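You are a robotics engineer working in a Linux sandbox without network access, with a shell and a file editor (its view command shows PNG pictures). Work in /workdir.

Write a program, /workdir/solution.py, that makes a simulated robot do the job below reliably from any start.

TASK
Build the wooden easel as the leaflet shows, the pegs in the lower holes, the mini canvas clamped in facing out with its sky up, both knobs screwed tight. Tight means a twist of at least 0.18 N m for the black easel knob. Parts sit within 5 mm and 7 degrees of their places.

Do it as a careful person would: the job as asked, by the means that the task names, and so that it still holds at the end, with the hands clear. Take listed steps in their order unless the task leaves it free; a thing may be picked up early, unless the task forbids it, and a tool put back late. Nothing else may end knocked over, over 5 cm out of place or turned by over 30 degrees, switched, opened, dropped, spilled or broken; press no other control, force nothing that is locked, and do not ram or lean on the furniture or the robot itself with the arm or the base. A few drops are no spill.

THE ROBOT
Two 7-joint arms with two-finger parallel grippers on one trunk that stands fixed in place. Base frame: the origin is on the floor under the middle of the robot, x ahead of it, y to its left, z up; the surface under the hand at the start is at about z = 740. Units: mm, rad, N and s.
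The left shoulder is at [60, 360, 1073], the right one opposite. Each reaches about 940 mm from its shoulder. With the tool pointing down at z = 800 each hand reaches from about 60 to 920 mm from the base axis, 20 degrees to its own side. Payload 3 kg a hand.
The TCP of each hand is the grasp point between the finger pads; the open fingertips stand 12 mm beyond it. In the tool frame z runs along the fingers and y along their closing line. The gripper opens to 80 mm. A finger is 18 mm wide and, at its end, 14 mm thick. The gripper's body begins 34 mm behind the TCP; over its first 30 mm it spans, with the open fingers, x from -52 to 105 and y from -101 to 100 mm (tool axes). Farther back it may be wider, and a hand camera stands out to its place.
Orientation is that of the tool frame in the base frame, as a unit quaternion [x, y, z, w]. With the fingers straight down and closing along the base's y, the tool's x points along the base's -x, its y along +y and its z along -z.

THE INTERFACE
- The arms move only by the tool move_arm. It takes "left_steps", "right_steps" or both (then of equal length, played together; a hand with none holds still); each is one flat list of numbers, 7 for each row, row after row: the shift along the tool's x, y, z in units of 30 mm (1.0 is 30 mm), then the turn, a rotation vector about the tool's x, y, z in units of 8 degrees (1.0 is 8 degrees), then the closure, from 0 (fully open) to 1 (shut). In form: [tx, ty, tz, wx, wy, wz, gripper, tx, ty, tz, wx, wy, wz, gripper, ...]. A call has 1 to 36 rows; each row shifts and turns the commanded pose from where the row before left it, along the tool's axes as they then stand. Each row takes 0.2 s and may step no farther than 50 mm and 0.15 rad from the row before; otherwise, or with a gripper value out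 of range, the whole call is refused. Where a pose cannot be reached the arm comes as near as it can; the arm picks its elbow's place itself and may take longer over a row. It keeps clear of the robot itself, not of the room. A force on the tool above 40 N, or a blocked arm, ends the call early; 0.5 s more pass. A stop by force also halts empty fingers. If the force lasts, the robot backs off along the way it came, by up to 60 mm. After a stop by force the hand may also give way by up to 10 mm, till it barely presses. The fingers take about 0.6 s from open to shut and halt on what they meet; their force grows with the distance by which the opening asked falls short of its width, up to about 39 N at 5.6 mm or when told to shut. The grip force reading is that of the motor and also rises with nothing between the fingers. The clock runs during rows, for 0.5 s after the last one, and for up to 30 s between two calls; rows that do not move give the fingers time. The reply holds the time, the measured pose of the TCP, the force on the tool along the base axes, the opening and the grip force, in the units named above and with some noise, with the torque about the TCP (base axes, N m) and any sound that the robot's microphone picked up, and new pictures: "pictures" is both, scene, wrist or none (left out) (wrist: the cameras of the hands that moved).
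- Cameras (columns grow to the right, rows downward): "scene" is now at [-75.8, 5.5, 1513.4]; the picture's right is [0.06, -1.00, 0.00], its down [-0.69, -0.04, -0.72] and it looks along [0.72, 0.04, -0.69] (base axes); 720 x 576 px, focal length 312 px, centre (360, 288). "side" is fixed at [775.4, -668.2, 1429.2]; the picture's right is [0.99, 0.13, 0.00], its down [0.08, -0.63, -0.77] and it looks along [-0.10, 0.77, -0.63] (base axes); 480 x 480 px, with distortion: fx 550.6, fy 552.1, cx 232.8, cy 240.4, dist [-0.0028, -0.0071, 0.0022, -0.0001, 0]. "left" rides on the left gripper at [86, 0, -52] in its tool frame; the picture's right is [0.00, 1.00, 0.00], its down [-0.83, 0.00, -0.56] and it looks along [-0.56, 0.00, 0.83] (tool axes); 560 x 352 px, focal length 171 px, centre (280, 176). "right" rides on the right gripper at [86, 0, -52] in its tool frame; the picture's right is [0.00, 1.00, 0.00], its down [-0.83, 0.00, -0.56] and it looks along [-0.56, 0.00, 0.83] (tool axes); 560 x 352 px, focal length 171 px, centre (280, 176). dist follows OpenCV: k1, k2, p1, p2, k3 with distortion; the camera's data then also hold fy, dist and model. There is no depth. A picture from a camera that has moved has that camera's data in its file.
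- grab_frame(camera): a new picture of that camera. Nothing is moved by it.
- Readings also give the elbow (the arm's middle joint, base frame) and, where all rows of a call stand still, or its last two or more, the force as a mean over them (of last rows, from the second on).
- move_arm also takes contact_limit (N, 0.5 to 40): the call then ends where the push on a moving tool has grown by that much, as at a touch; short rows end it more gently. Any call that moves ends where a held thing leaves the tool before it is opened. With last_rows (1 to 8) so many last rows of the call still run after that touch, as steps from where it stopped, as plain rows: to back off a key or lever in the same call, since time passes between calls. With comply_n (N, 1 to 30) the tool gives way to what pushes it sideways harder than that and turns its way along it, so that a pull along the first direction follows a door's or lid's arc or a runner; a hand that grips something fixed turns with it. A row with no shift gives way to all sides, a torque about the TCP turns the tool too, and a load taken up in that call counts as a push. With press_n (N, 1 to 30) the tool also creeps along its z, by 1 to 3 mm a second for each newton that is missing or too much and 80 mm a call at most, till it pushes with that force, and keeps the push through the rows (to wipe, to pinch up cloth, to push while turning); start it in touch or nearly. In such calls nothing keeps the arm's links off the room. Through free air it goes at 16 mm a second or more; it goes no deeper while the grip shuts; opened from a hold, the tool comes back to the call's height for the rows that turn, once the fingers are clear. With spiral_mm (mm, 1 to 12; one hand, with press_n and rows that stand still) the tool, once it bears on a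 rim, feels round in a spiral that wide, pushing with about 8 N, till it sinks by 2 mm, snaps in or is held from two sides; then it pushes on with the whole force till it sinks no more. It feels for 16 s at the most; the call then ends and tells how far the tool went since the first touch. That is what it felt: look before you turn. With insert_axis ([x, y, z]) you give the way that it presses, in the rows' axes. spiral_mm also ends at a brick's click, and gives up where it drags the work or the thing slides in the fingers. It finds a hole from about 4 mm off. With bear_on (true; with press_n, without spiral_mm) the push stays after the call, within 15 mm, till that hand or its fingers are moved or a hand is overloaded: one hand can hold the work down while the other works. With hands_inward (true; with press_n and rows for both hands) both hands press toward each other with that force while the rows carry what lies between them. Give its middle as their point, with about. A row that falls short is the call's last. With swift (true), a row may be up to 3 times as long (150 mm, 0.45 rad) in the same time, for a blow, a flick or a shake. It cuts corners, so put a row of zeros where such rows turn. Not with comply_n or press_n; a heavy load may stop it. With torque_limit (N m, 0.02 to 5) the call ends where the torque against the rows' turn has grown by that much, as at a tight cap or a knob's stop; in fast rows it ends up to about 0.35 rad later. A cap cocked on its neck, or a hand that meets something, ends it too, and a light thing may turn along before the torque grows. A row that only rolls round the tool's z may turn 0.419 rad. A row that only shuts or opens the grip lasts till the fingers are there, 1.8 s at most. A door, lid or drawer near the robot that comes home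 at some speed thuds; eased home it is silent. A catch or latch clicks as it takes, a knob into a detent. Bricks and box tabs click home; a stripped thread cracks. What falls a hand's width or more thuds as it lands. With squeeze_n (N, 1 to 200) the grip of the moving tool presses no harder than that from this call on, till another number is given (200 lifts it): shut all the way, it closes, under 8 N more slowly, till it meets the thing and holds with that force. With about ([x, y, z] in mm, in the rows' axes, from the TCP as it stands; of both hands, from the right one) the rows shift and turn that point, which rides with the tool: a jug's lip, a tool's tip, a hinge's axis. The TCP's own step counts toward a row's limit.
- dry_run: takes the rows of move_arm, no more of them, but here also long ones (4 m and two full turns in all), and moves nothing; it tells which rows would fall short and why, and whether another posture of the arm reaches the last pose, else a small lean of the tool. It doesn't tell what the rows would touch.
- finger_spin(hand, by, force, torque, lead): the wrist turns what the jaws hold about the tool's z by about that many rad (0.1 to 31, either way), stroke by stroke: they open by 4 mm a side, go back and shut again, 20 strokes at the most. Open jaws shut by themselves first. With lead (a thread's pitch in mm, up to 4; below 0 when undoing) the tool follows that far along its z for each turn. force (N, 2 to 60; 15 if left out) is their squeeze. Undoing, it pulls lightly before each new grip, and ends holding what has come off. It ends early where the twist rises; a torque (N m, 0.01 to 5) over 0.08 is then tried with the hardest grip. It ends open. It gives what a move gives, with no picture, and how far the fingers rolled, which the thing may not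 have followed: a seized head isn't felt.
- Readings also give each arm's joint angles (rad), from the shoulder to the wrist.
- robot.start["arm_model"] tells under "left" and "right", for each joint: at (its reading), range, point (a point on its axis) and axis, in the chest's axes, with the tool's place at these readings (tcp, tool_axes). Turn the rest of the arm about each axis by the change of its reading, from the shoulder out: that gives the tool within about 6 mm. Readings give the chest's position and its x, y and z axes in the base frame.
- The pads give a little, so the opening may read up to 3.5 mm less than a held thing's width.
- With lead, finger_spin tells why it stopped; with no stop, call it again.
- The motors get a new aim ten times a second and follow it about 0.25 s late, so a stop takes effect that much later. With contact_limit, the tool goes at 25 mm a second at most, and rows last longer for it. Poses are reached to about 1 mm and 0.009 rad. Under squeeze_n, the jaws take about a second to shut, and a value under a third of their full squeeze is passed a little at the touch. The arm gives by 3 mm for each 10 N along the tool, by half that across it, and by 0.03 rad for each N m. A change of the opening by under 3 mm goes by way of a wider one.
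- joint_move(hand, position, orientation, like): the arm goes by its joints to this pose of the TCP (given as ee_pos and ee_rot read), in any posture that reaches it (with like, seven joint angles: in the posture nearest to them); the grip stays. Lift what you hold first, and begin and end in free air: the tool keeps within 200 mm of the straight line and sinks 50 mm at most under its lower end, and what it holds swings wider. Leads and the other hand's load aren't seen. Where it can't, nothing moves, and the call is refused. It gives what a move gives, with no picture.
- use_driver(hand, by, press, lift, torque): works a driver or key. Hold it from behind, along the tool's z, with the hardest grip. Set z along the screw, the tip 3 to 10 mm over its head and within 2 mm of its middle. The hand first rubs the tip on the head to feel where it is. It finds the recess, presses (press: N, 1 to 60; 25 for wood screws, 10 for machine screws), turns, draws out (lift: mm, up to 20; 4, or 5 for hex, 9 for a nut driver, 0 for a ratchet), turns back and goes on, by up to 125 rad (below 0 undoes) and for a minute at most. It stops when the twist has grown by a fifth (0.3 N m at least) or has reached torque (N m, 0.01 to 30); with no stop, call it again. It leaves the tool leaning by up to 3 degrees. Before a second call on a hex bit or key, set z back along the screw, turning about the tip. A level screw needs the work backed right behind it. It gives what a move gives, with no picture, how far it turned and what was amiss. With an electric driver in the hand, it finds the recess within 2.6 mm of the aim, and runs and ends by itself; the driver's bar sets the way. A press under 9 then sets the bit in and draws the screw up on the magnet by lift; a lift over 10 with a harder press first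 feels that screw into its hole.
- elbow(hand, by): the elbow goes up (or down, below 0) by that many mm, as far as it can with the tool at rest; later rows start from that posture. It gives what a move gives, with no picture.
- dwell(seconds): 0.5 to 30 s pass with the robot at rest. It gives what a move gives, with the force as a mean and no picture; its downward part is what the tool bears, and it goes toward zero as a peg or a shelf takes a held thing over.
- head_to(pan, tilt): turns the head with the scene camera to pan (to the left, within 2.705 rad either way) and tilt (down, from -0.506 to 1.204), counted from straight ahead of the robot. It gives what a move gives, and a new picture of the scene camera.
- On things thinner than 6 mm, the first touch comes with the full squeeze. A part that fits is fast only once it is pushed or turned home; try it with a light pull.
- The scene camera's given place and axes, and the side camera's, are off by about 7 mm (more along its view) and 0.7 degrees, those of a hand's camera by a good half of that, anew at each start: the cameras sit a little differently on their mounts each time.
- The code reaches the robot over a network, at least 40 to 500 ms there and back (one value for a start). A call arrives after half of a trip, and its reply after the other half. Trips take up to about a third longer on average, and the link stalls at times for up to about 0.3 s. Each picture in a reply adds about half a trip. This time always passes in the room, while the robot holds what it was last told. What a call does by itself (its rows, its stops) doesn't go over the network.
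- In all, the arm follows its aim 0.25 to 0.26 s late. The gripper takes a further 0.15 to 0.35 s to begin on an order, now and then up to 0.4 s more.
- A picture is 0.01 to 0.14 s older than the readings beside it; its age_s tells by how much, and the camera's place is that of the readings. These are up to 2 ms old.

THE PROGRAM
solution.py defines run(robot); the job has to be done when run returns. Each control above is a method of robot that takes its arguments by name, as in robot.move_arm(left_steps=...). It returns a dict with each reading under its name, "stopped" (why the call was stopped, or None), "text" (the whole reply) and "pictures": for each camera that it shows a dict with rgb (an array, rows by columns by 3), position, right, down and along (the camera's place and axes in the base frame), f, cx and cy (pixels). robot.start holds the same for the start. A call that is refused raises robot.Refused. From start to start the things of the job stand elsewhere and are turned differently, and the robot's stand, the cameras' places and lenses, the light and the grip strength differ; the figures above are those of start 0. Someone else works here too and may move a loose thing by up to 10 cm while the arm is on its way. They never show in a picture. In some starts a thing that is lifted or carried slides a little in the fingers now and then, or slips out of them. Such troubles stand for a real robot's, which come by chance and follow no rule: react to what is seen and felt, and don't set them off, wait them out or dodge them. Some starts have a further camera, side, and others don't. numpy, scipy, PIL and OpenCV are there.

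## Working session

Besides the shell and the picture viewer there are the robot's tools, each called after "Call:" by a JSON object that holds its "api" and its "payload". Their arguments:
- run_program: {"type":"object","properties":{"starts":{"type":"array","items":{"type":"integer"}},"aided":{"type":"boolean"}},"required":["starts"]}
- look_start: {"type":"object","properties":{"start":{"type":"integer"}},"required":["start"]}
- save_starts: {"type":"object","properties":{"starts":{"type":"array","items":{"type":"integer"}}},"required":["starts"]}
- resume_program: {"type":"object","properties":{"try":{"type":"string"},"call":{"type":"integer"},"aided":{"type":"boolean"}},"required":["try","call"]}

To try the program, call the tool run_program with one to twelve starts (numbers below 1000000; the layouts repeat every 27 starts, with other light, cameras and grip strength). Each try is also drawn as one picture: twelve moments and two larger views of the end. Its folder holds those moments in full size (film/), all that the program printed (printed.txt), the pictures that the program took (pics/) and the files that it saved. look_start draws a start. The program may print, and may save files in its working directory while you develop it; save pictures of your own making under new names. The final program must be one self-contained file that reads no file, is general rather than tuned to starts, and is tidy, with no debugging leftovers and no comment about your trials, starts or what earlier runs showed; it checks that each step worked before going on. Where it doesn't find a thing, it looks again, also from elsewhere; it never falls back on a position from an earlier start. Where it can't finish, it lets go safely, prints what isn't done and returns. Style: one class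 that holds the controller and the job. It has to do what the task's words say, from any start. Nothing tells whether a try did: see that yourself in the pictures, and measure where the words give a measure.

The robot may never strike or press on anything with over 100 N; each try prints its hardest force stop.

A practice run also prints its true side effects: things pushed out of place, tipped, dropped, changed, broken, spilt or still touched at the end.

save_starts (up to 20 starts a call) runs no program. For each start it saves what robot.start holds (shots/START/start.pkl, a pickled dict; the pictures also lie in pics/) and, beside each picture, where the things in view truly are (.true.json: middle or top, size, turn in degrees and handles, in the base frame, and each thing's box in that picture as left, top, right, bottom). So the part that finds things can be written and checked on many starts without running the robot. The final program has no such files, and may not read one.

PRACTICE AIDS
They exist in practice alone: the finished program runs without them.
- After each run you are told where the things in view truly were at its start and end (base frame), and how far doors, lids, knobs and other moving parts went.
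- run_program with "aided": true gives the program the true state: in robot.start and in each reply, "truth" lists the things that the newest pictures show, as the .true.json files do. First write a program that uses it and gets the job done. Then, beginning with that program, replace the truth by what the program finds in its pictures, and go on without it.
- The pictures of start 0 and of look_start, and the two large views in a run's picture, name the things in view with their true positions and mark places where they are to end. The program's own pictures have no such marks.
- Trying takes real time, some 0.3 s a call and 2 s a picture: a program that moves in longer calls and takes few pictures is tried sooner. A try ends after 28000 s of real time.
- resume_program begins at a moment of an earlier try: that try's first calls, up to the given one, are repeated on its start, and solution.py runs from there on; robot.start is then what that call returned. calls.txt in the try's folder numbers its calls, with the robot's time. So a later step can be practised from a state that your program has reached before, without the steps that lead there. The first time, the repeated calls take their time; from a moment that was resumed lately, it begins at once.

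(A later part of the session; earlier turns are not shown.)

```bash
cd /workdir; mkdir -p v; python3 - <<'E'
import cv2, numpy as np, pickle
ims=[]
for s in range(27):
    d=pickle.load(open(f'shots/{s}/start.pkl','rb'))
    p=d['pictures']
    print(s, list(p), np.round(p['scene']['position']), p['scene']['f'], p['left']['f'], p['right']['f'], d['left_ee_pos'], d['right_ee_pos'], d['chest position'], d['head pan, tilt'], d['left_grip_width'])
    im=p['scene']['rgb'][130:380,180:720]
    ims.append(im)
for k in range(3):
    rows=[np.hstack(ims[k*9+i*3:k*9+i*3+3]) for i in range(3)]
    cv2.imwrite(f'v/scenes{k}.png', np.vstack(rows)[...,::-1])
d=pickle.load(open('shots/0/start.pkl','rb'))
for c in ['right','left','side']:
    cv2.imwrite(f'v/s0_{c}.png', cv2.resize(d['pictures'][c]['rgb'],None,fx=3,fy=3,interpolation=cv2.INTER_CUBIC)[...,::-1])
E
```

```text
0 ['scene', 'right', 'left', 'side'] [ -76.    6. 1513.] 312.1 171.2 171.2 [541.9, 322.1, 1087.0] [642.1, -201.8, 1027.2] [0.1, -0.0, 1073.0] [0.061, 0.761] 80.0
1 ['scene', 'right', 'left', 'side'] [ -86.   -9. 1499.] 277.2 171.2 171.2 [616.3, 291.7, 1011.6] [473.9, -250.6, 1037.0] [0.0, 0.0, 1073.0] [-0.113, 0.937] 79.9
2 ['scene', 'right', 'left', 'side'] [ -77.    5. 1511.] 374.0 171.2 171.2 [607.7, 263.8, 1074.8] [491.9, -274.6, 1004.9] [-0.0, 0.1, 1073.0] [0.061, 0.784] 80.0
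3 ['scene', 'right', 'left', 'side'] [ -76.    3. 1513.] 276.0 171.2 171.2 [480.5, 191.5, 1060.9] [521.4, -208.3, 1066.2] [-0.1, -0.1, 1073.0] [0.035, 0.766] 80.3
4 ['scene', 'right', 'left', 'side'] [ -77.    4. 1512.] 322.5 171.2 171.2 [536.1, 190.2, 1033.7] [539.9, -228.4, 1084.5] [-0.1, -0.0, 1073.1] [0.051, 0.78] 80.0
5 ['scene', 'right', 'left', 'side'] [ -76.    4. 1512.] 302.1 171.2 171.2 [610.9, 214.6, 1031.1] [478.8, -241.3, 1055.4] [0.1, -0.1, 1073.0] [0.042, 0.773] 79.8
6 ['scene', 'right', 'left', 'side'] [ -76.   -0. 1513.] 321.6 171.2 171.2 [556.0, 218.0, 1080.9] [532.2, -184.9, 1042.3] [-0.0, -0.1, 1072.9] [-0.002, 0.77] 80.1
7 ['scene', 'right', 'left', 'side'] [ -77.   -5. 1512.] 285.9 171.2 171.2 [587.9, 260.3, 993.7] [580.4, -265.4, 1014.1] [0.1, 0.0, 1072.9] [-0.052, 0.777] 80.2
8 ['scene', 'right', 'left', 'side'] [ -69.    4. 1527.] 320.7 171.2 171.2 [541.3, 194.0, 991.4] [544.4, -292.6, 1009.0] [-0.1, -0.1, 1073.0] [0.044, 0.614] 80.1
9 ['scene', 'right', 'left', 'side'] [ -76.    3. 1513.] 318.8 171.2 171.2 [494.1, 239.7, 1066.0] [571.8, -291.0, 1091.5] [-0.0, -0.0, 1073.0] [0.03, 0.77] 80.0
10 ['scene', 'right', 'left', 'side'] [ -77.    2. 1511.] 306.2 171.2 171.2 [499.8, 244.9, 1090.4] [548.7, -192.0, 997.7] [0.1, -0.1, 1073.1] [0.028, 0.784] 79.9
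11 ['scene', 'right', 'left', 'side'] [ -81.   10. 1506.] 345.2 171.2 171.2 [550.1, 274.4, 1092.3] [623.0, -223.8, 1047.9] [0.0, -0.0, 1073.0] [0.12, 0.841] 79.9
12 ['scene', 'right', 'left', 'side'] [ -78.   -8. 1510.] 338.9 171.2 171.2 [537.8, 299.9, 1060.6] [554.8, -209.7, 1051.2] [0.1, 0.0, 1073.0] [-0.087, 0.794] 79.9
13 ['scene', 'right', 'left', 'side'] [ -70.  -11. 1526.] 307.2 171.2 171.2 [538.5, 186.1, 1002.5] [504.0, -245.5, 1065.7] [0.1, 0.1, 1073.2] [-0.115, 0.628] 80.0
14 ['scene', 'right', 'left', 'side'] [ -68.   -5. 1531.] 286.4 171.2 171.2 [580.2, 218.1, 1029.0] [514.5, -195.7, 1058.9] [0.1, -0.1, 1072.9] [-0.049, 0.574] 79.9
15 ['scene', 'right', 'left', 'side'] [-7.600e+01  1.000e+00  1.513e+03] 294.3 171.2 171.2 [531.8, 283.9, 1065.4] [584.9, -226.1, 1085.1] [0.1, -0.1, 1073.0] [0.009, 0.763] 80.0
16 ['scene', 'right', 'left', 'side'] [ -76.   -4. 1514.] 306.1 171.2 171.2 [634.6, 283.2, 996.1] [608.6, -262.3, 1039.5] [-0.0, -0.0, 1073.0] [-0.044, 0.756] 79.9
17 ['scene', 'right', 'left', 'side'] [ -77.   15. 1513.] 344.0 171.2 171.2 [509.4, 296.7, 1023.2] [479.0, -76.3, 1046.4] [-0.0, 0.1, 1072.8] [0.173, 0.766] 80.1
18 ['scene', 'right', 'left', 'side'] [ -78.    8. 1509.] 300.3 171.2 171.2 [498.6, 251.4, 1022.2] [560.8, -225.9, 999.4] [-0.0, -0.1, 1073.0] [0.098, 0.808] 79.8
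19 ['scene', 'right', 'left', 'side'] [ -77.    2. 1512.] 370.2 171.2 171.2 [506.8, 185.6, 1005.0] [515.2, -158.9, 1099.1] [-0.1, -0.0, 1073.0] [0.019, 0.78] 80.0
20 ['scene', 'right', 'left', 'side'] [-7.600e+01 -1.000e+00  1.512e+03] 309.5 171.2 171.2 [541.0, 202.0, 991.1] [536.1, -270.0, 1016.3] [0.2, 0.0, 1072.9] [-0.014, 0.771] 80.0
21 ['scene', 'right', 'left', 'side'] [ -77.    5. 1512.] 301.8 171.2 171.2 [535.5, 231.4, 1042.1] [519.9, -226.0, 1031.8] [0.1, -0.0, 1073.0] [0.054, 0.778] 80.2
22 ['scene', 'right', 'left', 'side'] [ -76.    8. 1513.] 341.8 171.2 171.2 [466.3, 215.5, 1076.0] [548.9, -114.3, 1041.2] [-0.1, -0.0, 1072.8] [0.089, 0.761] 79.7
23 ['scene', 'right', 'left', 'side'] [ -80.   -6. 1506.] 343.6 171.2 171.2 [565.8, 247.2, 1056.7] [545.5, -296.6, 991.1] [0.1, 0.1, 1073.0] [-0.066, 0.846] 79.7
24 ['scene', 'right', 'left', 'side'] [ -77.    4. 1511.] 304.8 171.2 171.2 [660.9, 223.7, 1004.1] [623.4, -222.3, 1004.2] [-0.0, -0.1, 1072.8] [0.051, 0.791] 79.9
25 ['scene', 'right', 'left', 'side'] [ -77.    6. 1512.] 313.1 171.2 171.2 [533.6, 203.3, 1034.2] [631.5, -232.9, 1074.5] [0.0, 0.1, 1073.0] [0.063, 0.778] 79.7
26 ['scene', 'right', 'left', 'side'] [ -77.    5. 1512.] 281.1 171.2 171.2 [554.3, 211.0, 1029.3] [626.9, -231.3, 1068.7] [-0.1, 0.1, 1073.0] [0.056, 0.784] 80.0
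```

View /workdir/v/scenes0.png

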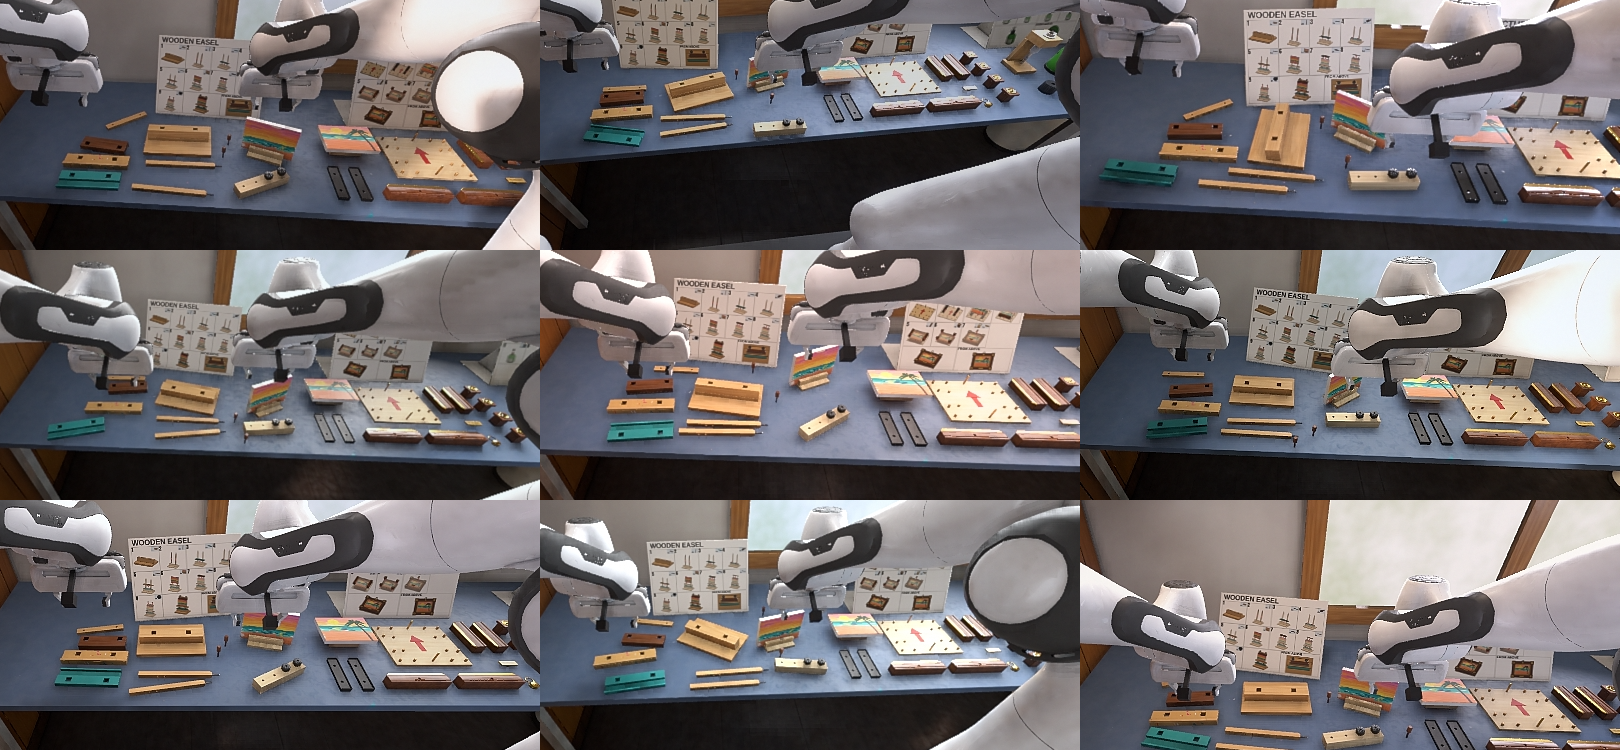

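View /workdir/v/s0_right.png

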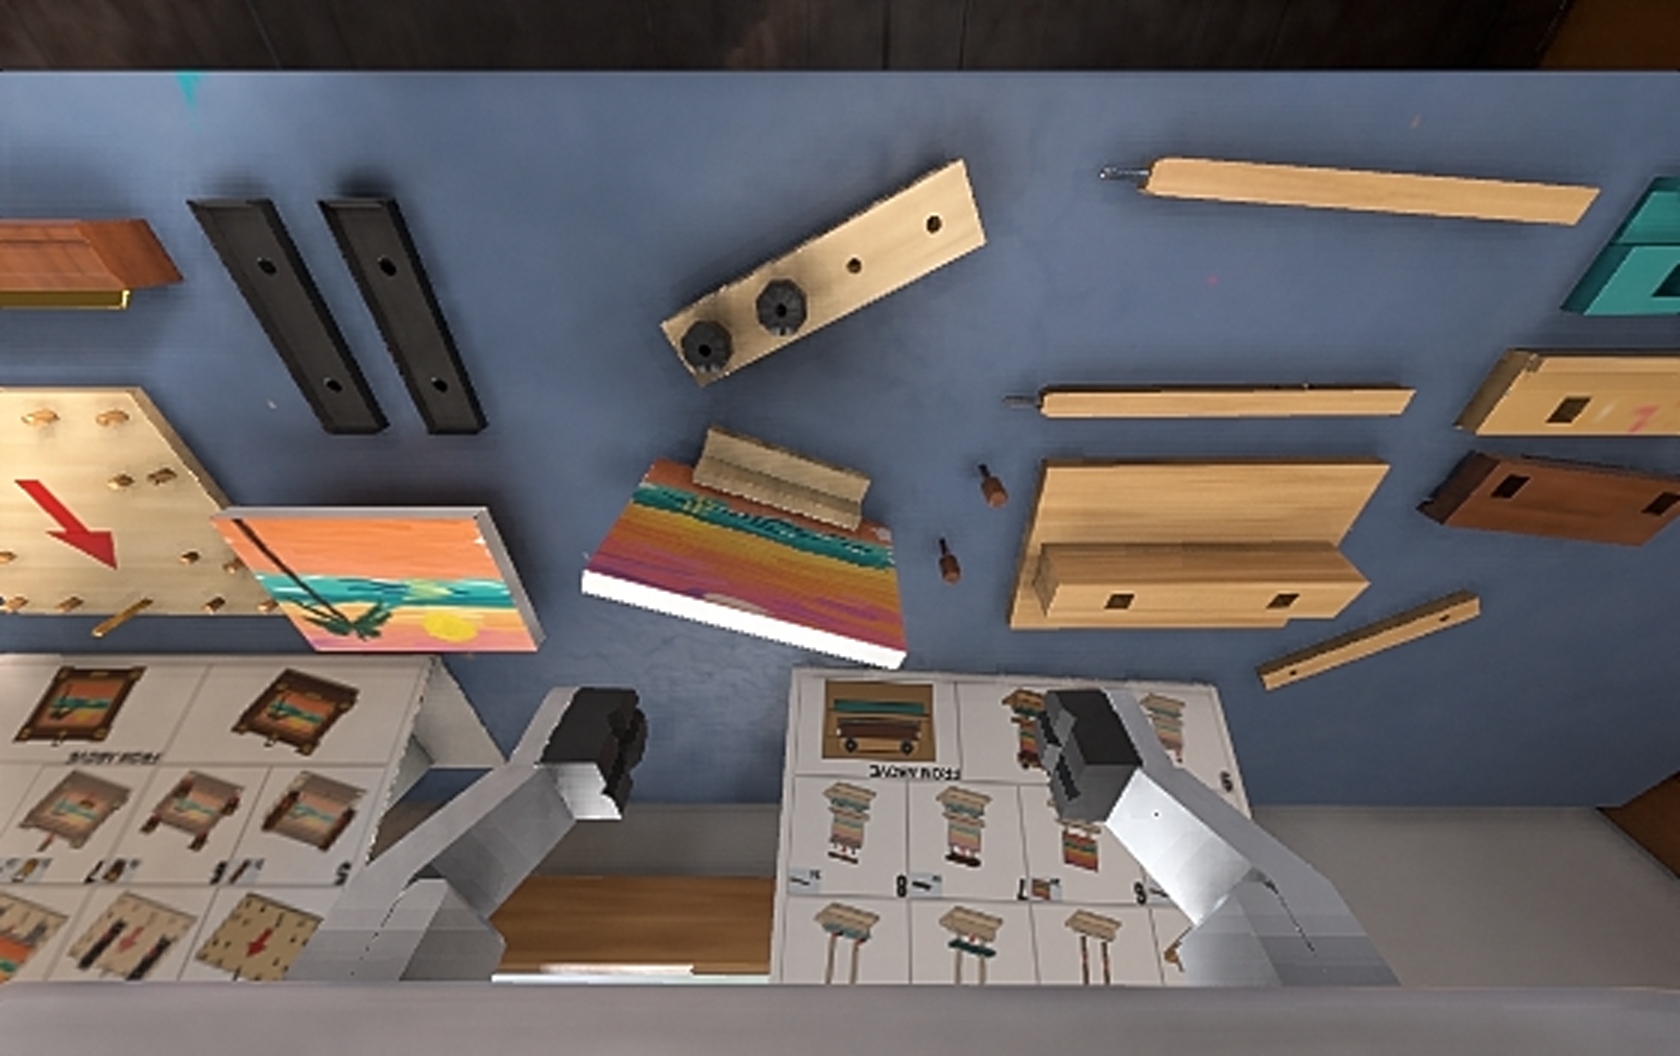

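```bash
cd /workdir; cat > truth.py <<'E'
import json,glob
def things(s):
    th={}
    for f in glob.glob(f'/workdir/shots/{s}/pics/*.true.json'):
        for t in json.load(open(f))['things']:
            th[(t['name'],tuple(t['centre']))]=t
    return [th[k] for k in sorted(th)]
E
python3 - <<'E'
from truth import things
import numpy as np, cv2
for n in ['easel base','easel upright','ledge peg','brush trough','canvas ledge','dark canvas clamp','crown rail','mini canvas','fittings block']:
    print(n)
    print('  ', '; '.join(f"{s}:"+' '.join(f"({t['centre'][0]:.0f},{t['centre'][1]:.0f},{t['yaw']:.0f})" for t in things(s) if t['name']==n) for s in range(27)))
names=set(t['name'] for s in range(27) for t in things(s)); print(names)
# plan views
ims=[]
for s in range(27):
    im=np.full((260,540,3),255,np.uint8)
    for t in things(s):
        c=np.array(t['centre'][:2]); a=np.radians(t['yaw']); sx,sy=t['size'][:2]
        if t['tilt']==90: sx=260
        R=np.array([[np.cos(a),-np.sin(a)],[np.sin(a),np.cos(a)]])
        P=np.array([[-1,-1],[1,-1],[1,1],[-1,1]])*[sx/2,sy/2]@R.T+c
        q=np.c_[(520-P[:,1])*0.5,(1000-P[:,0])*0.5]
        cv2.polylines(im,[np.int32(q*16)],True,(0,0,255) if 'peg' in t['name'] else (0,0,0),1,cv2.LINE_AA,4)
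        if t['name'] in('easel base','mini canvas','brush trough','canvas ledge','dark canvas clamp'):
            e=c+R@[0,-sy/2-15]
            cv2.line(im,(int((520-c[1])*.5),int((1000-c[0])*.5)),(int((520-e[1])*.5),int((1000-e[0])*.5)),(0,160,0),1)
    cv2.putText(im,str(s),(5,20),0,0.7,(255,0,0),2); cv2.rectangle(im,(0,0),(539,259),(128,128,128))
    ims.append(im)
cv2.imwrite('v/plan0.png',np.vstack([np.hstack(ims[i*3:i*3+3]) for i in range(5)]))
cv2.imwrite('v/plan1.png',np.vstack([np.hstack(ims[i*3:i*3+3]) for i in range(5,9)]))
E
```

```text
easel base
   0:(800,64,-90); 1:(781,-15,-76); 2:(777,-17,-7); 3:(778,-4,77); 4:(754,5,-98); 5:(794,25,88); 6:(795,28,91); 7:(787,-18,59); 8:(789,-11,91); 9:(777,-30,90); 10:(783,8,102); 11:(755,33,90); 12:(747,-2,-97); 13:(773,-38,91); 14:(755,12,-88); 15:(781,-9,-88); 16:(757,-29,89); 17:(840,165,-4); 18:(779,-52,-177); 19:(785,-8,119); 20:(753,22,-94); 21:(777,26,-114); 22:(757,77,-101); 23:(774,-35,-102); 24:(776,-20,-68); 25:(779,-23,-105); 26:(756,5,-90)
easel upright
   0:(559,66,87) (676,37,91); 1:(581,3,95) (639,3,86); 2:(573,68,88) (620,-6,87); 3:(576,-18,98) (645,-15,89); 4:(591,20,91) (628,0,90); 5:(576,27,89) (632,12,91); 6:(575,24,99) (628,0,90); 7:(550,-63,93) (607,-83,93); 8:(554,37,86) (621,18,86); 9:(570,1,101) (667,20,91); 10:(556,34,86) (627,-35,87); 11:(541,56,92) (594,14,97); 12:(589,-17,89) (628,0,90); 13:(543,10,86) (630,-10,94); 14:(542,-37,92) (614,-6,101); 15:(555,28,82) (664,-33,92); 16:(560,22,98) (647,17,92); 17:(631,154,93) (685,111,87); 18:(548,-23,92) (613,-10,90); 19:(564,-16,82) (623,6,94); 20:(560,-46,93) (623,4,90); 21:(565,56,93) (617,32,95); 22:(577,115,99) (628,100,90); 23:(554,-21,90) (621,32,97); 24:(556,-47,94) (622,6,91); 25:(567,2,98) (621,18,90); 26:(577,71,92) (642,0,90)
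ledge peg
   0:(731,-98,-132) (798,-120,-162); 1:(691,-288,-72) (850,-177,-3); 2:(669,-202,76) (836,-141,123); 3:(548,-209,82) (650,-184,-1); 4:(745,-166,-158) (904,-90,-46); 5:(533,-88,-13) (584,-152,-68); 6:(720,-134,-174) (773,-164,-67); 7:(680,-268,164) (940,-242,-116); 8:(632,-422,103) (782,-196,-122); 9:(542,-306,62) (898,-75,-118); 10:(608,-251,-133) (680,-175,125); 11:(649,-367,-11) (774,-192,-20); 12:(556,-461,-54) (734,-423,47); 13:(707,-208,70) (900,-312,25); 14:(665,-316,-31) (902,-288,152); 15:(588,-162,164) (748,-217,-85); 16:(632,-410,19) (686,-342,-57); 17:(699,-56,-39) (769,-220,-69); 18:(678,-269,98) (761,-189,-56); 19:(586,-205,-152) (822,-189,-125); 20:(743,-139,129) (853,-159,39); 21:(591,-173,174) (650,-396,-111); 22:(665,-91,-52) (898,83,54); 23:(640,-189,-39) (806,-431,-118); 24:(624,-175,-127) (665,-295,112); 25:(698,-228,13) (740,-373,-84); 26:(527,21,26) (880,-46,88)
brush trough
   0:(586,340,-89); 1:(588,294,76); 2:(608,369,-94); 3:(585,405,-75); 4:(589,270,97); 5:(592,309,-81); 6:(617,289,88); 7:(577,255,-82); 8:(580,294,-99); 9:(592,355,-83); 10:(580,310,-97); 11:(587,328,-88); 12:(567,271,-89); 13:(583,332,-98); 14:(589,285,-98); 15:(588,281,81); 16:(585,274,-79); 17:(640,439,-85); 18:(578,248,-87); 19:(577,296,-92); 20:(587,278,-96); 21:(589,370,-82); 22:(606,381,-89); 23:(581,314,93); 24:(581,287,95); 25:(571,321,-81); 26:(589,326,-85)
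canvas ledge
   0:(671,336,-90); 1:(690,275,-90); 2:(695,217,-90); 3:(698,289,-88); 4:(699,293,-86); 5:(688,286,-92); 6:(707,285,-91); 7:(690,308,-81); 8:(678,290,-87); 9:(701,336,-83); 10:(677,282,-88); 11:(681,320,93); 12:(684,314,-95); 13:(699,274,-86); 14:(691,264,-95); 15:(694,309,-96); 16:(689,309,-86); 17:(740,375,-90); 18:(684,303,-101); 19:(697,305,-87); 20:(684,305,-91); 21:(695,358,-91); 22:(695,369,-90); 23:(683,309,-99); 24:(688,262,-89); 25:(690,333,-83); 26:(686,268,-86)
dark canvas clamp
   0:(750,328,83); 1:(772,282,-89); 2:(784,244,-86); 3:(820,254,-82); 4:(797,282,-83); 5:(781,300,-82); 6:(778,270,-90); 7:(786,254,-96); 8:(768,289,-84); 9:(804,207,79); 10:(765,300,-81); 11:(796,295,-88); 12:(781,330,-97); 13:(791,208,-90); 14:(778,270,-90); 15:(800,295,-76); 16:(792,281,-70); 17:(816,352,-87); 18:(777,241,91); 19:(775,258,-90); 20:(788,339,85); 21:(787,312,-83); 22:(799,333,89); 23:(819,256,-85); 24:(771,237,-81); 25:(783,287,-89); 26:(773,330,-91)
crown rail
   0:(908,277,-53); 1:(832,280,-92); 2:(900,222,-55); 3:(892,276,91); 4:(904,203,88); 5:(883,356,-90); 6:(858,294,100); 7:(903,232,-100); 8:(880,340,-65); 9:(836,403,92); 10:(858,284,-83); 11:(883,313,-78); 12:(898,240,-124); 13:(867,379,-144); 14:(916,301,-21); 15:(919,298,-96); 16:(909,352,-115); 17:(940,396,-102); 18:(882,359,90); 19:(903,372,68); 20:(861,268,-90); 21:(862,333,-90); 22:(919,308,-65); 23:(921,244,69); 24:(851,301,99); 25:(852,308,-93); 26:(899,173,-88)
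mini canvas
   0:(755,-250,-110); 1:(806,-298,-76); 2:(797,-249,-123); 3:(737,-315,-63); 4:(864,-299,-65); 5:(786,-275,-53); 6:(795,-309,-103); 7:(761,-271,-74); 8:(771,-315,-111); 9:(852,-265,-84); 10:(810,-310,-65); 11:(754,-307,-92); 12:(744,-246,-115); 13:(800,-275,-90); 14:(783,-240,-82); 15:(846,-233,-68); 16:(772,-312,-77); 17:(892,-176,-96); 18:(873,-294,-111); 19:(761,-290,-73); 20:(796,-286,-67); 21:(810,-237,-67); 22:(775,-204,-69); 23:(791,-274,-87); 24:(800,-300,-74); 25:(859,-313,-100); 26:(734,-252,-97)
fittings block
   0:(604,-216,-64); 1:(547,-286,-91); 2:(614,-293,-86); 3:(613,-303,-84); 4:(637,-308,-55); 5:(649,-291,-88); 6:(616,-318,-61); 7:(619,-327,-97); 8:(608,-247,-79); 9:(650,-318,-123); 10:(675,-294,-99); 11:(608,-237,-118); 12:(619,-271,-106); 13:(608,-310,-85); 14:(605,-275,-83); 15:(655,-277,-60); 16:(614,-289,-88); 17:(632,-203,-104); 18:(589,-264,-64); 19:(639,-334,-107); 20:(635,-277,-126); 21:(655,-237,-94); 22:(653,-230,-91); 23:(679,-350,-95); 24:(590,-294,-107); 25:(592,-309,-66); 26:(579,-310,-79)
{'ledge peg', 'black canvas cradle', 'black easel knob', 'crown rail', 'easel base', 'easel upright', 'dark canvas clamp', 'fittings block', 'slotted canvas block', 'canvas ledge', 'mini canvas', 'brush trough'}
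```

View /workdir/v/plan0.png

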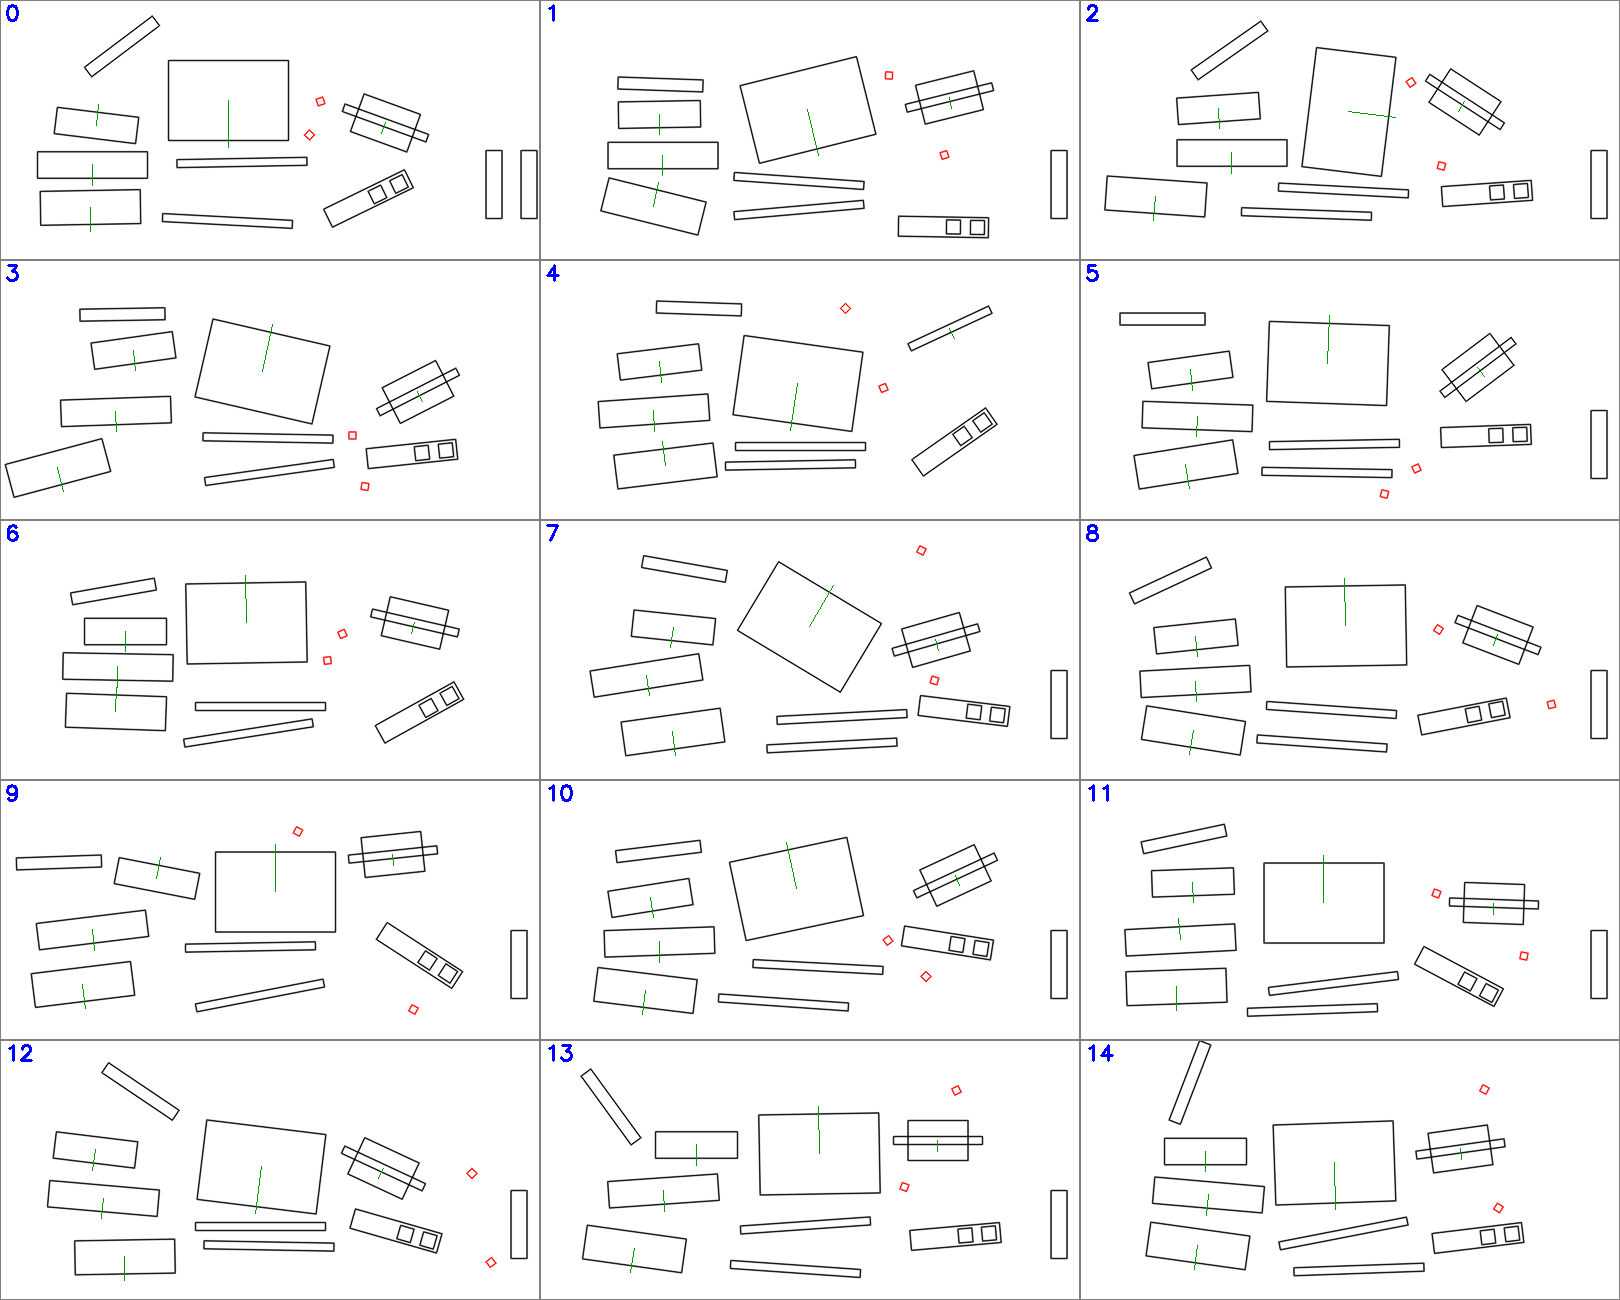

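View /workdir/v/plan1.png

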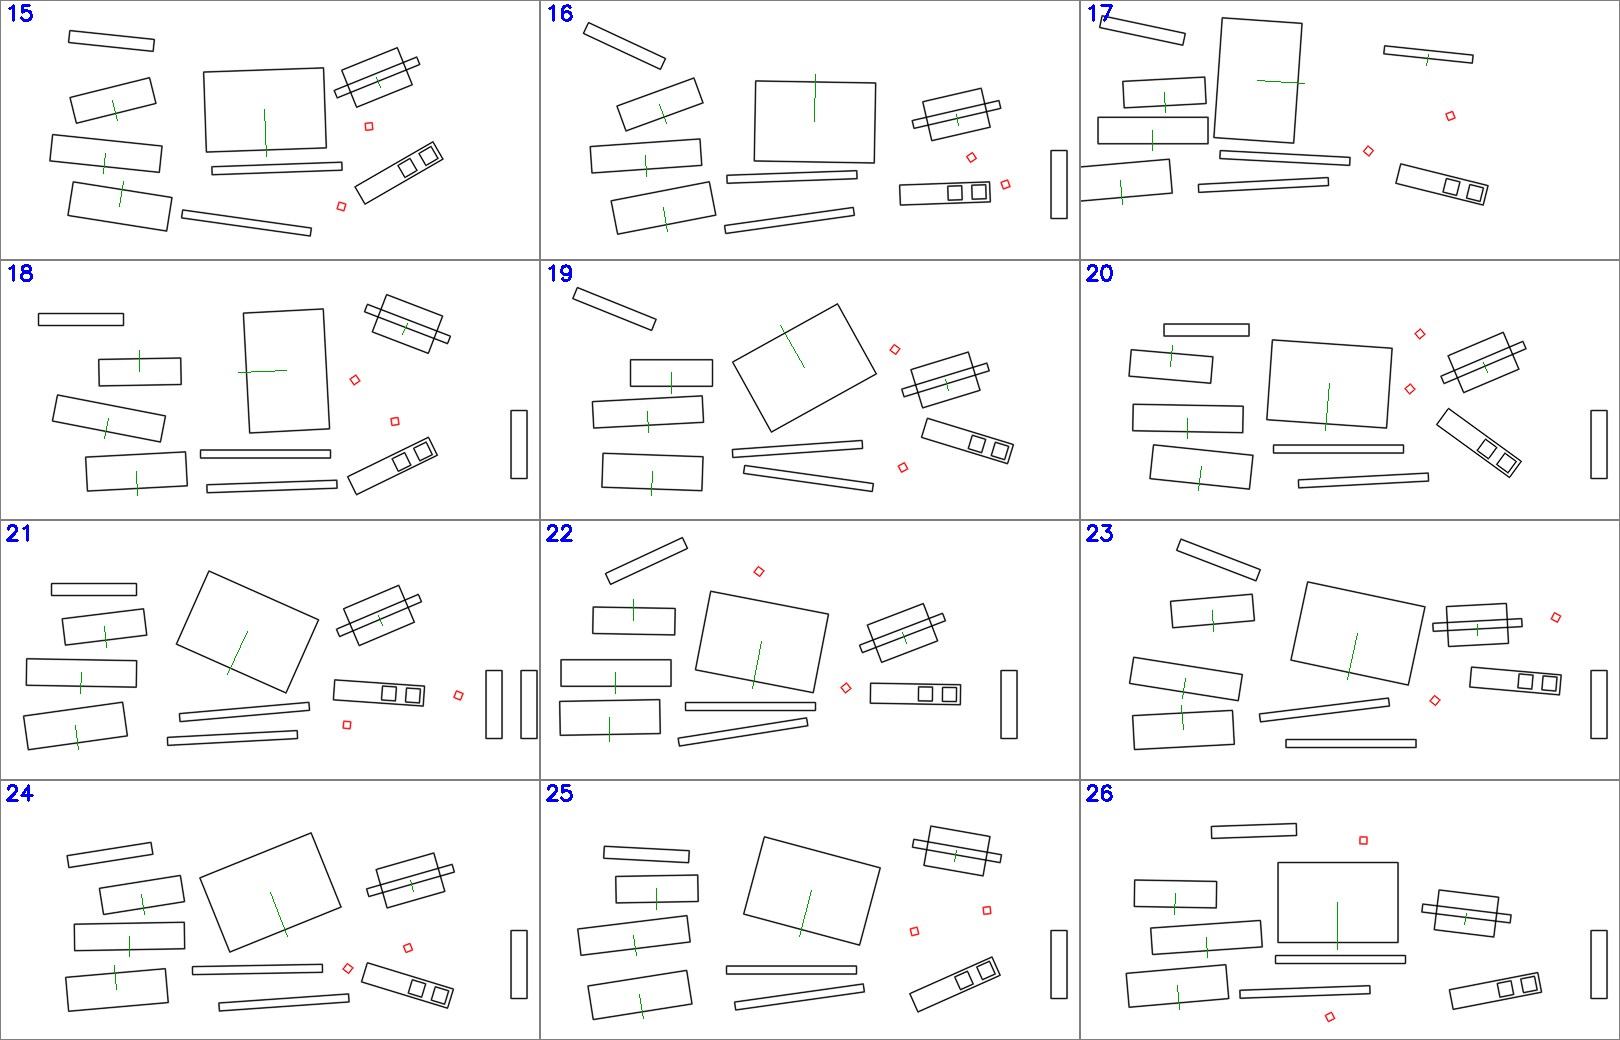

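```bash
cd /workdir; python3 - <<'E'
import pickle, numpy as np
d=pickle.load(open('shots/0/start.pkl','rb'))
def ray(p,u,v):
    r=p['along']+p['right']*(u-p['cx'])/p['f']+p['down']*(v-p['cy'])/p['f']; return r
def onz(p,u,v,z):
    r=ray(p,u,v); return p['position']+r*(z-p['position'][2])/r[2]
p=d['pictures']['right']
print(onz(p,792/3,670/3,740),onz(p,1216/3,685/3,740))
print('table edge',onz(p,280,70/3,740), onz(p,500,805/3,740))
p=d['pictures']['scene']
a=onz(p,336,243,740); print(a)
r=ray(p,340,166)
for x in (1000,1050,1100,1150): print(p['position']+r*(x-p['position'][0])/r[0])
E
cat > lib0.py <<'E'
import numpy as np, cv2, pickle
from scipy.spatial.transform import Rotation as Rot
def unit(v):
    v=np.asarray(v,float); return v/np.linalg.norm(v)
def frame(z,y):
    z=unit(z); y=np.asarray(y,float); y=unit(y-z*(y@z)); return np.c_[np.cross(y,z),y,z]
def Rz(d): return Rot.from_euler('z',d,degrees=True).as_matrix()
def Ry(d): return Rot.from_euler('y',d,degrees=True).as_matrix()
def Rx(d): return Rot.from_euler('x',d,degrees=True).as_matrix()
DOWN=np.diag([-1.,1,-1])
CAMP=np.array([86.,0,-52]); CAMR=np.c_[[0,1,0],unit([-0.828,0,-0.561]),unit([-0.561,0,0.828])]
class X:
    def __init__(s,robot):
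        s.r=robot; s.last=robot.start; s.n=0
        s.p={h:np.array(robot.start[h+'_ee_pos'],float) for h in('left','right')}
        s.R={h:Rot.from_quat(robot.start[h+'_ee_rot']).as_matrix() for h in('left','right')}
        s.g={h:max(0,1-robot.start[h+'_grip_width']/80) for h in('left','right')}
    def rows(s,h,p,R,step=40,ang=0.13,g=None):
        p0,R0=s.p[h],s.R[h]; rv=Rot.from_matrix(R0.T@R).as_rotvec()
        n=int(max(1,np.ceil(np.linalg.norm(p-p0)/step),np.ceil(np.linalg.norm(rv)/ang)))
        out=[]
        for i in range(n):
            Ri=R0@Rot.from_rotvec(rv*i/n).as_matrix()
            out.append(list(Ri.T@(p-p0)/n/30)+list(rv/n/np.radians(8))+[s.g[h] if g is None else g])
        return out
    def go(s,h,p=None,R=None,g=None,step=40,ang=0.13,hold=0,say=True,**k):
        p=s.p[h] if p is None else np.array(p,float); R=s.R[h] if R is None else R
        if g is not None: s.g[h]=g
        rows=s.rows(h,p,R,step,ang)+[[0]*6+[s.g[h]]]*hold
        k.setdefault('pictures','none')
        for i in range(0,len(rows),36):
            o=s.r.move_arm(**{h+'_steps':[float(x) for r in rows[i:i+36] for x in r]},**k)
            if o['stopped']: break
        s.last=o
        mp=np.array(o[h+'_ee_pos']); mR=Rot.from_quat(o[h+'_ee_rot']).as_matrix()
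        if say: print(h,'t',o['t'],'aim',np.round(p,1),'err',np.round(mp-p,1),'rot',np.round(np.degrees(Rot.from_matrix(mR@R.T).as_rotvec()),2),'F',o[h+'_ft_force'],'T',o[h+'_torque'],'w',o[h+'_grip_width'],o[h+'_finger_force'],'stop',o['stopped'])
        if o['stopped']: s.p[h],s.R[h]=mp,mR
        else: s.p[h],s.R[h]=p,R
        return o
    def look(s,h,campos,R,name,**k):
        s.go(h,np.array(campos)-R@CAMP,R,**k); return s.snap(h,name)
    def snap(s,c,name):
        o=s.r.grab_frame(camera=c); p=o['pictures'][c]
        d=dict(p); d['truth']=o.get('truth'); d['reading']={k:v for k,v in o.items() if k not in('pictures','truth')}
        pickle.dump(d,open(name+'.pkl','wb')); return p
E
cat > ex1.py <<'E'
def run(robot):
    x=X(robot)
    print(robot.start.get('truth'))
    x.go('right',[560,-380,1050])
    x.go('left',[600,150,1050],g=0)
    # camera looks along +x, down by 20
    R=Ry(-35)@DOWN
    x.look('left',[760,60,1000],R,'leaf0')
    print(x.last['text'])
    for i,(y,z) in enumerate([(150,1010),(50,1010),(-50,1010),(-50,930),(50,930),(150,930)]):
        x.look('left',[850,y,z],R,f'leaf{i+1}')
    x.go('left',[600,150,1050],DOWN)
    robot.grab_frame(camera='scene')
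E
cat lib0.py ex1.py > solution.py
```

```text
[ 954.73937226 -248.28641697  740.        ] [976.41151337 176.90507836 740.        ]
table edge [ 511.0124446  -201.45277583  740.        ] [1205.01498205  627.1779024   740.        ]
[1005.34762601  174.23322754  740.        ]
[1000.          141.93688724 1071.25760964]
[1050.          148.27806995 1050.70813993]
[1100.          154.61925266 1030.15867021]
[1150.          160.96043537 1009.6092005 ]
```

```bash
cd /workdir; sed -i 's/,g=0)/)/; s/\[(150,1010),(50,1010),(-50,1010),(-50,930),(50,930),(150,930)\]/[(100,1030),(-30,1030),(-160,1030),(-160,960),(-30,960),(100,960),(100,880),(-30,880)]/' ex1.py; cat lib0.py ex1.py > solution.py
```

```text
(no output)
```

Call:
{"api": "run_program", "payload": {"starts": [0], "aided": true}}

```text
start 0: the program ran to its end; ended at 30 s after 22 calls; force stops 0; side effects: none; picture: runs/003_start0/film.png
truly, at the start (base frame, mm): easel base middle [800.0, 64.0, 770.0], turned -90.0 degrees; easel upright middle [559.0, 66.0, 748.0], turned 87.0 degrees; ledge peg middle [731.0, -98.0, 764.0], turned -132.0 degrees; easel upright middle [676.0, 37.0, 748.0], turned 91.0 degrees; ledge peg middle [798.0, -120.0, 764.0], turned -162.0 degrees; brush trough middle [586.0, 340.0, 747.0], turned -89.0 degrees; canvas ledge middle [671.0, 336.0, 751.0], turned -90.0 degrees; dark canvas clamp middle [750.0, 328.0, 751.0], turned 83.0 degrees; crown rail middle [908.0, 277.0, 746.0], turned -53.0 degrees; mini canvas middle [755.0, -250.0, 815.0], turned -110.0 degrees; black easel knob middle [612.0, -234.0, 782.0], turned -64.0 degrees; black easel knob middle [633.0, -277.0, 782.0], turned -64.0 degrees; fittings block middle [604.0, -216.0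, 760.0], turned -64.0 degrees; slotted canvas block middle [755.0, -250.0, 757.0], turned -110.0 degrees; black canvas cradle middle [632.0, -467.0, 748.0], turned -90.0 degrees; black canvas cradle middle [632.0, -537.0, 748.0], turned -90.0 degrees
truly, at the end (base frame, mm): easel base middle [800.0, 64.0, 770.0], turned -90.0 degrees; easel upright middle [559.0, 66.0, 748.0], turned 87.0 degrees; ledge peg middle [731.0, -98.0, 764.0], turned -132.0 degrees; easel upright middle [676.0, 37.0, 748.0], turned 91.0 degrees; ledge peg middle [798.0, -120.0, 764.0], turned -162.0 degrees; brush trough middle [586.0, 340.0, 747.0], turned -89.0 degrees; canvas ledge middle [671.0, 336.0, 751.0], turned -90.0 degrees; dark canvas clamp middle [750.0, 328.0, 751.0], turned 83.0 degrees; crown rail middle [908.0, 277.0, 746.0], turned -53.0 degrees; mini canvas middle [755.0, -250.0, 815.0], turned -110.0 degrees; black easel knob middle [612.0, -234.0, 782.0], turned -64.0 degrees; black easel knob middle [633.0, -277.0, 782.0], turned -64.0 degrees; black canvas cradle middle [632.0, -467.0, 748.0], turned -90.0 degrees; fittings block middle [604.0, -216.0, 760.0], turned -64.0 degrees; black canvas cradle middle [632.0, -537.0, 748.0], turned -90.0 degrees; slotted canvas block middle [755.0, -250.0, 757.0], turned -110.0 degrees
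.11  0.11] F [-0.9, 0.1, -0.5] T [-0.01, 0.01, -0.01] w 80.3 0.1 stop None
left t 3.9 aim [ 600.  150. 1050.] err [-1.3  0.1 -0.1] rot [0.11 0.   0.  ] F [-0.1, -0.6, 0.8] T [0.05, 0.04, 0.03] w 80.0 0.0 stop None
left t 6.3 aim [ 860.3   60.  1006.7] err [-0.3  0.2 -0.4] rot [-0.07  0.34  0.22] F [-0.8, -0.5, -0.5] T [-0.02, 0.01, -0.01] w 80.0 0.1 stop None
t: 6.3
left_ee_pos: [860.0, 60.2, 1006.3]
left_ee_rot: [-0.002, 0.955, 0.0, 0.298]
left_ft_force: [-0.8, -0.5, -0.5]
left_torque: [-0.02, 0.01, -0.01]
left_grip_width: 80.0
left_finger_force: 0.1
left_joint angles: [0.342, 0.829, 0.054, 1.182, -0.445, 0.602, 0.672]
left_elbow: [330.0, 261.0, 1227.2]
right_ee_pos: [559.8, -379.5, 1049.6]
right_ee_rot: [0.0, 1.0, 0.0, 0.0]
right_ft_force: [0.6, -1.0, -0.1]
right_torque: [-0.04, -0.06, 0.02]
right_grip_width: 80.3
right_finger_force: 0.1
right_joint angles: [0.028, -0.117, -0.065, 2.264, -0.009, 0.995, -0.031]
right_elbow: [105.8, -364.6, 1393.5]
left joints allow a turn about the tool's z of: [4.538, -1.92]
chest position: [0.2, -0.0, 1073.0]
chest axes: [[1.0, -0.0001, -0.0001], [0.0001, 1.0, 0.0], [0.0001, 0.0, 1.0]]
head pan, tilt: [0.061, 0.761]
left t 8.6 aim [ 950.3  100.  1036.7] err [-31.2 -12.5 -10.1] rot [-0.11 -0.17 -0.03] F [-0.3, 0.4, -0.4] T [0.02, -0.01, -0.03] w 80.0 0.1 stop None
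left t 10.4 aim [ 950.3  -30.  1036.7] err [-32.1 114.7  -9.8] rot [ 0.   -0.17  0.  ] F [-0.3, -0.6, 0.8] T [0.02, 0.01, -0.03] w 80.0 0.0 stop None
left t 12.3 aim [ 950.3 -160.  1036.7] err [-32.5 241.3  -9.9] rot [ 0.   -0.17  0.  ] F [-1.2, 0.2, 0.8] T [-0.03, 0.01, 0.02] w 80.0 0.1 stop None
left t 14.2 aim [ 950.3 -160.   966.7] err [-32.7 240.8  -8.2] rot [-0.03 -0.28  0.11] F [-0.6, -0.5, -0.2] T [0.01, -0.02, 0.05] w 80.0 0.1 stop None
left t 16.7 aim [950.3 -30.  966.7] err [-34.1 241.8 -10.7] rot [-0.11 -0.17 -0.03] F [-0.5, 0.0, 0.3] T [-0.02, -0.04, 0.0] w 80.0 0.0 stop None
left t 19.8 aim [950.3 100.  966.7] err [-32.5 240.2  -8.8] rot [ 0.   -0.17  0.  ] F [0.3, -0.1, -0.1] T [0.01, 0.01, 0.0] w 80.0 0.1 stop None
left t 22.5 aim [950.3 100.  886.7] err [-33.7 241.3  -9.9] rot [-0.11 -0.02 -0.03] F [0.1, 0.8, 0.6] T [0.04, -0.03, 0.04] w 80.0 0.0 stop None
left t 24.8 aim [950.3 -30.  886.7] err [-33.4 241.8  -9.3] rot [ 0.07 -0.02  0.14] F [-0.2, 0.2, 0.7] T [-0.01, -0.02, -0.03] w 80.0 0.0 stop None
left t 28.7 aim [ 600.  150. 1050.] err [-33.4 241.6  -9.4] rot [-0.23 -0.23 -0.23] F [-0.5, 0.3, 0.3] T [0.05, -0.01, 0.0] w 80.0 0.1 stop None
```

```bash
cd /workdir; ls runs/003_start0 runs/003_start0/*/; cat runs/003_start0/calls.txt | cut -c1-200 | head -30; python3 - <<'E'
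import pickle,cv2,numpy as np,glob
ims=[]
for i in range(9):
    f=glob.glob(f'runs/003_start0/**/leaf{i}.pkl',recursive=True)[0]
    d=pickle.load(open(f,'rb')); ims.append(d['rgb'][::-1,::-1]); print(d['position'])
cv2.imwrite('v/a.png',np.vstack([np.hstack(ims[i*3:i*3+3]) for i in range(3)])[...,::-1])
E
```

```text
runs/003_start0:
calls.txt
film
film.png
leaf0.pkl
leaf1.pkl
leaf2.pkl
leaf3.pkl
leaf4.pkl
leaf5.pkl
leaf6.pkl
leaf7.pkl
leaf8.pkl
pics
printed.txt
solution.py

runs/003_start0/film/:
00_0s.png
01_6s.png
02_6s.png
03_12s.png
04_12s.png
05_20s.png
06_20s.png
07_25s.png
08_25s.png
09_29s.png
10_29s.png
11_30s.png

runs/003_start0/pics/:
000_left.json
000_left.png
000_right.json
000_right.png
000_scene.json
000_scene.png
000_side.json
000_side.png
005_left.json
005_left.png
007_left.json
007_left.png
009_left.json
009_left.png
012_left.json
012_left.png
014_left.json
014_left.png
016_left.json
016_left.png
019_left.json
019_left.png
021_left.json
021_left.png
023_left.json
023_left.png
026_scene.json
026_scene.png
1 1.8 s move_arm
2 3.9 s move_arm
3 6.3 s move_arm
4 6.8 s grab_frame
5 8.6 s move_arm
6 9.1 s grab_frame
7 10.4 s move_arm
8 10.8 s grab_frame
9 12.3 s move_arm
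10 12.7 s grab_frame
11 14.2 s move_arm
12 14.7 s grab_frame
13 16.7 s move_arm
14 17.1 s grab_frame
15 19.8 s move_arm
16 20.2 s grab_frame
17 22.5 s move_arm
18 22.9 s grab_frame
19 24.8 s move_arm
20 25.2 s grab_frame
21 28.7 s move_arm
22 29.1 s grab_frame
[ 759.    58.8 1000.2]
[ 818.6   86.1 1020. ]
[ 817.9   84.2 1020.1]
[ 817.2   80.8 1019.8]
[816.7  80.4 950.8]
[815.8 210.6 948.9]
[817.3 339.4 950.9]
[816.  340.9 870.2]
[816.3 210.9 869.7]
```

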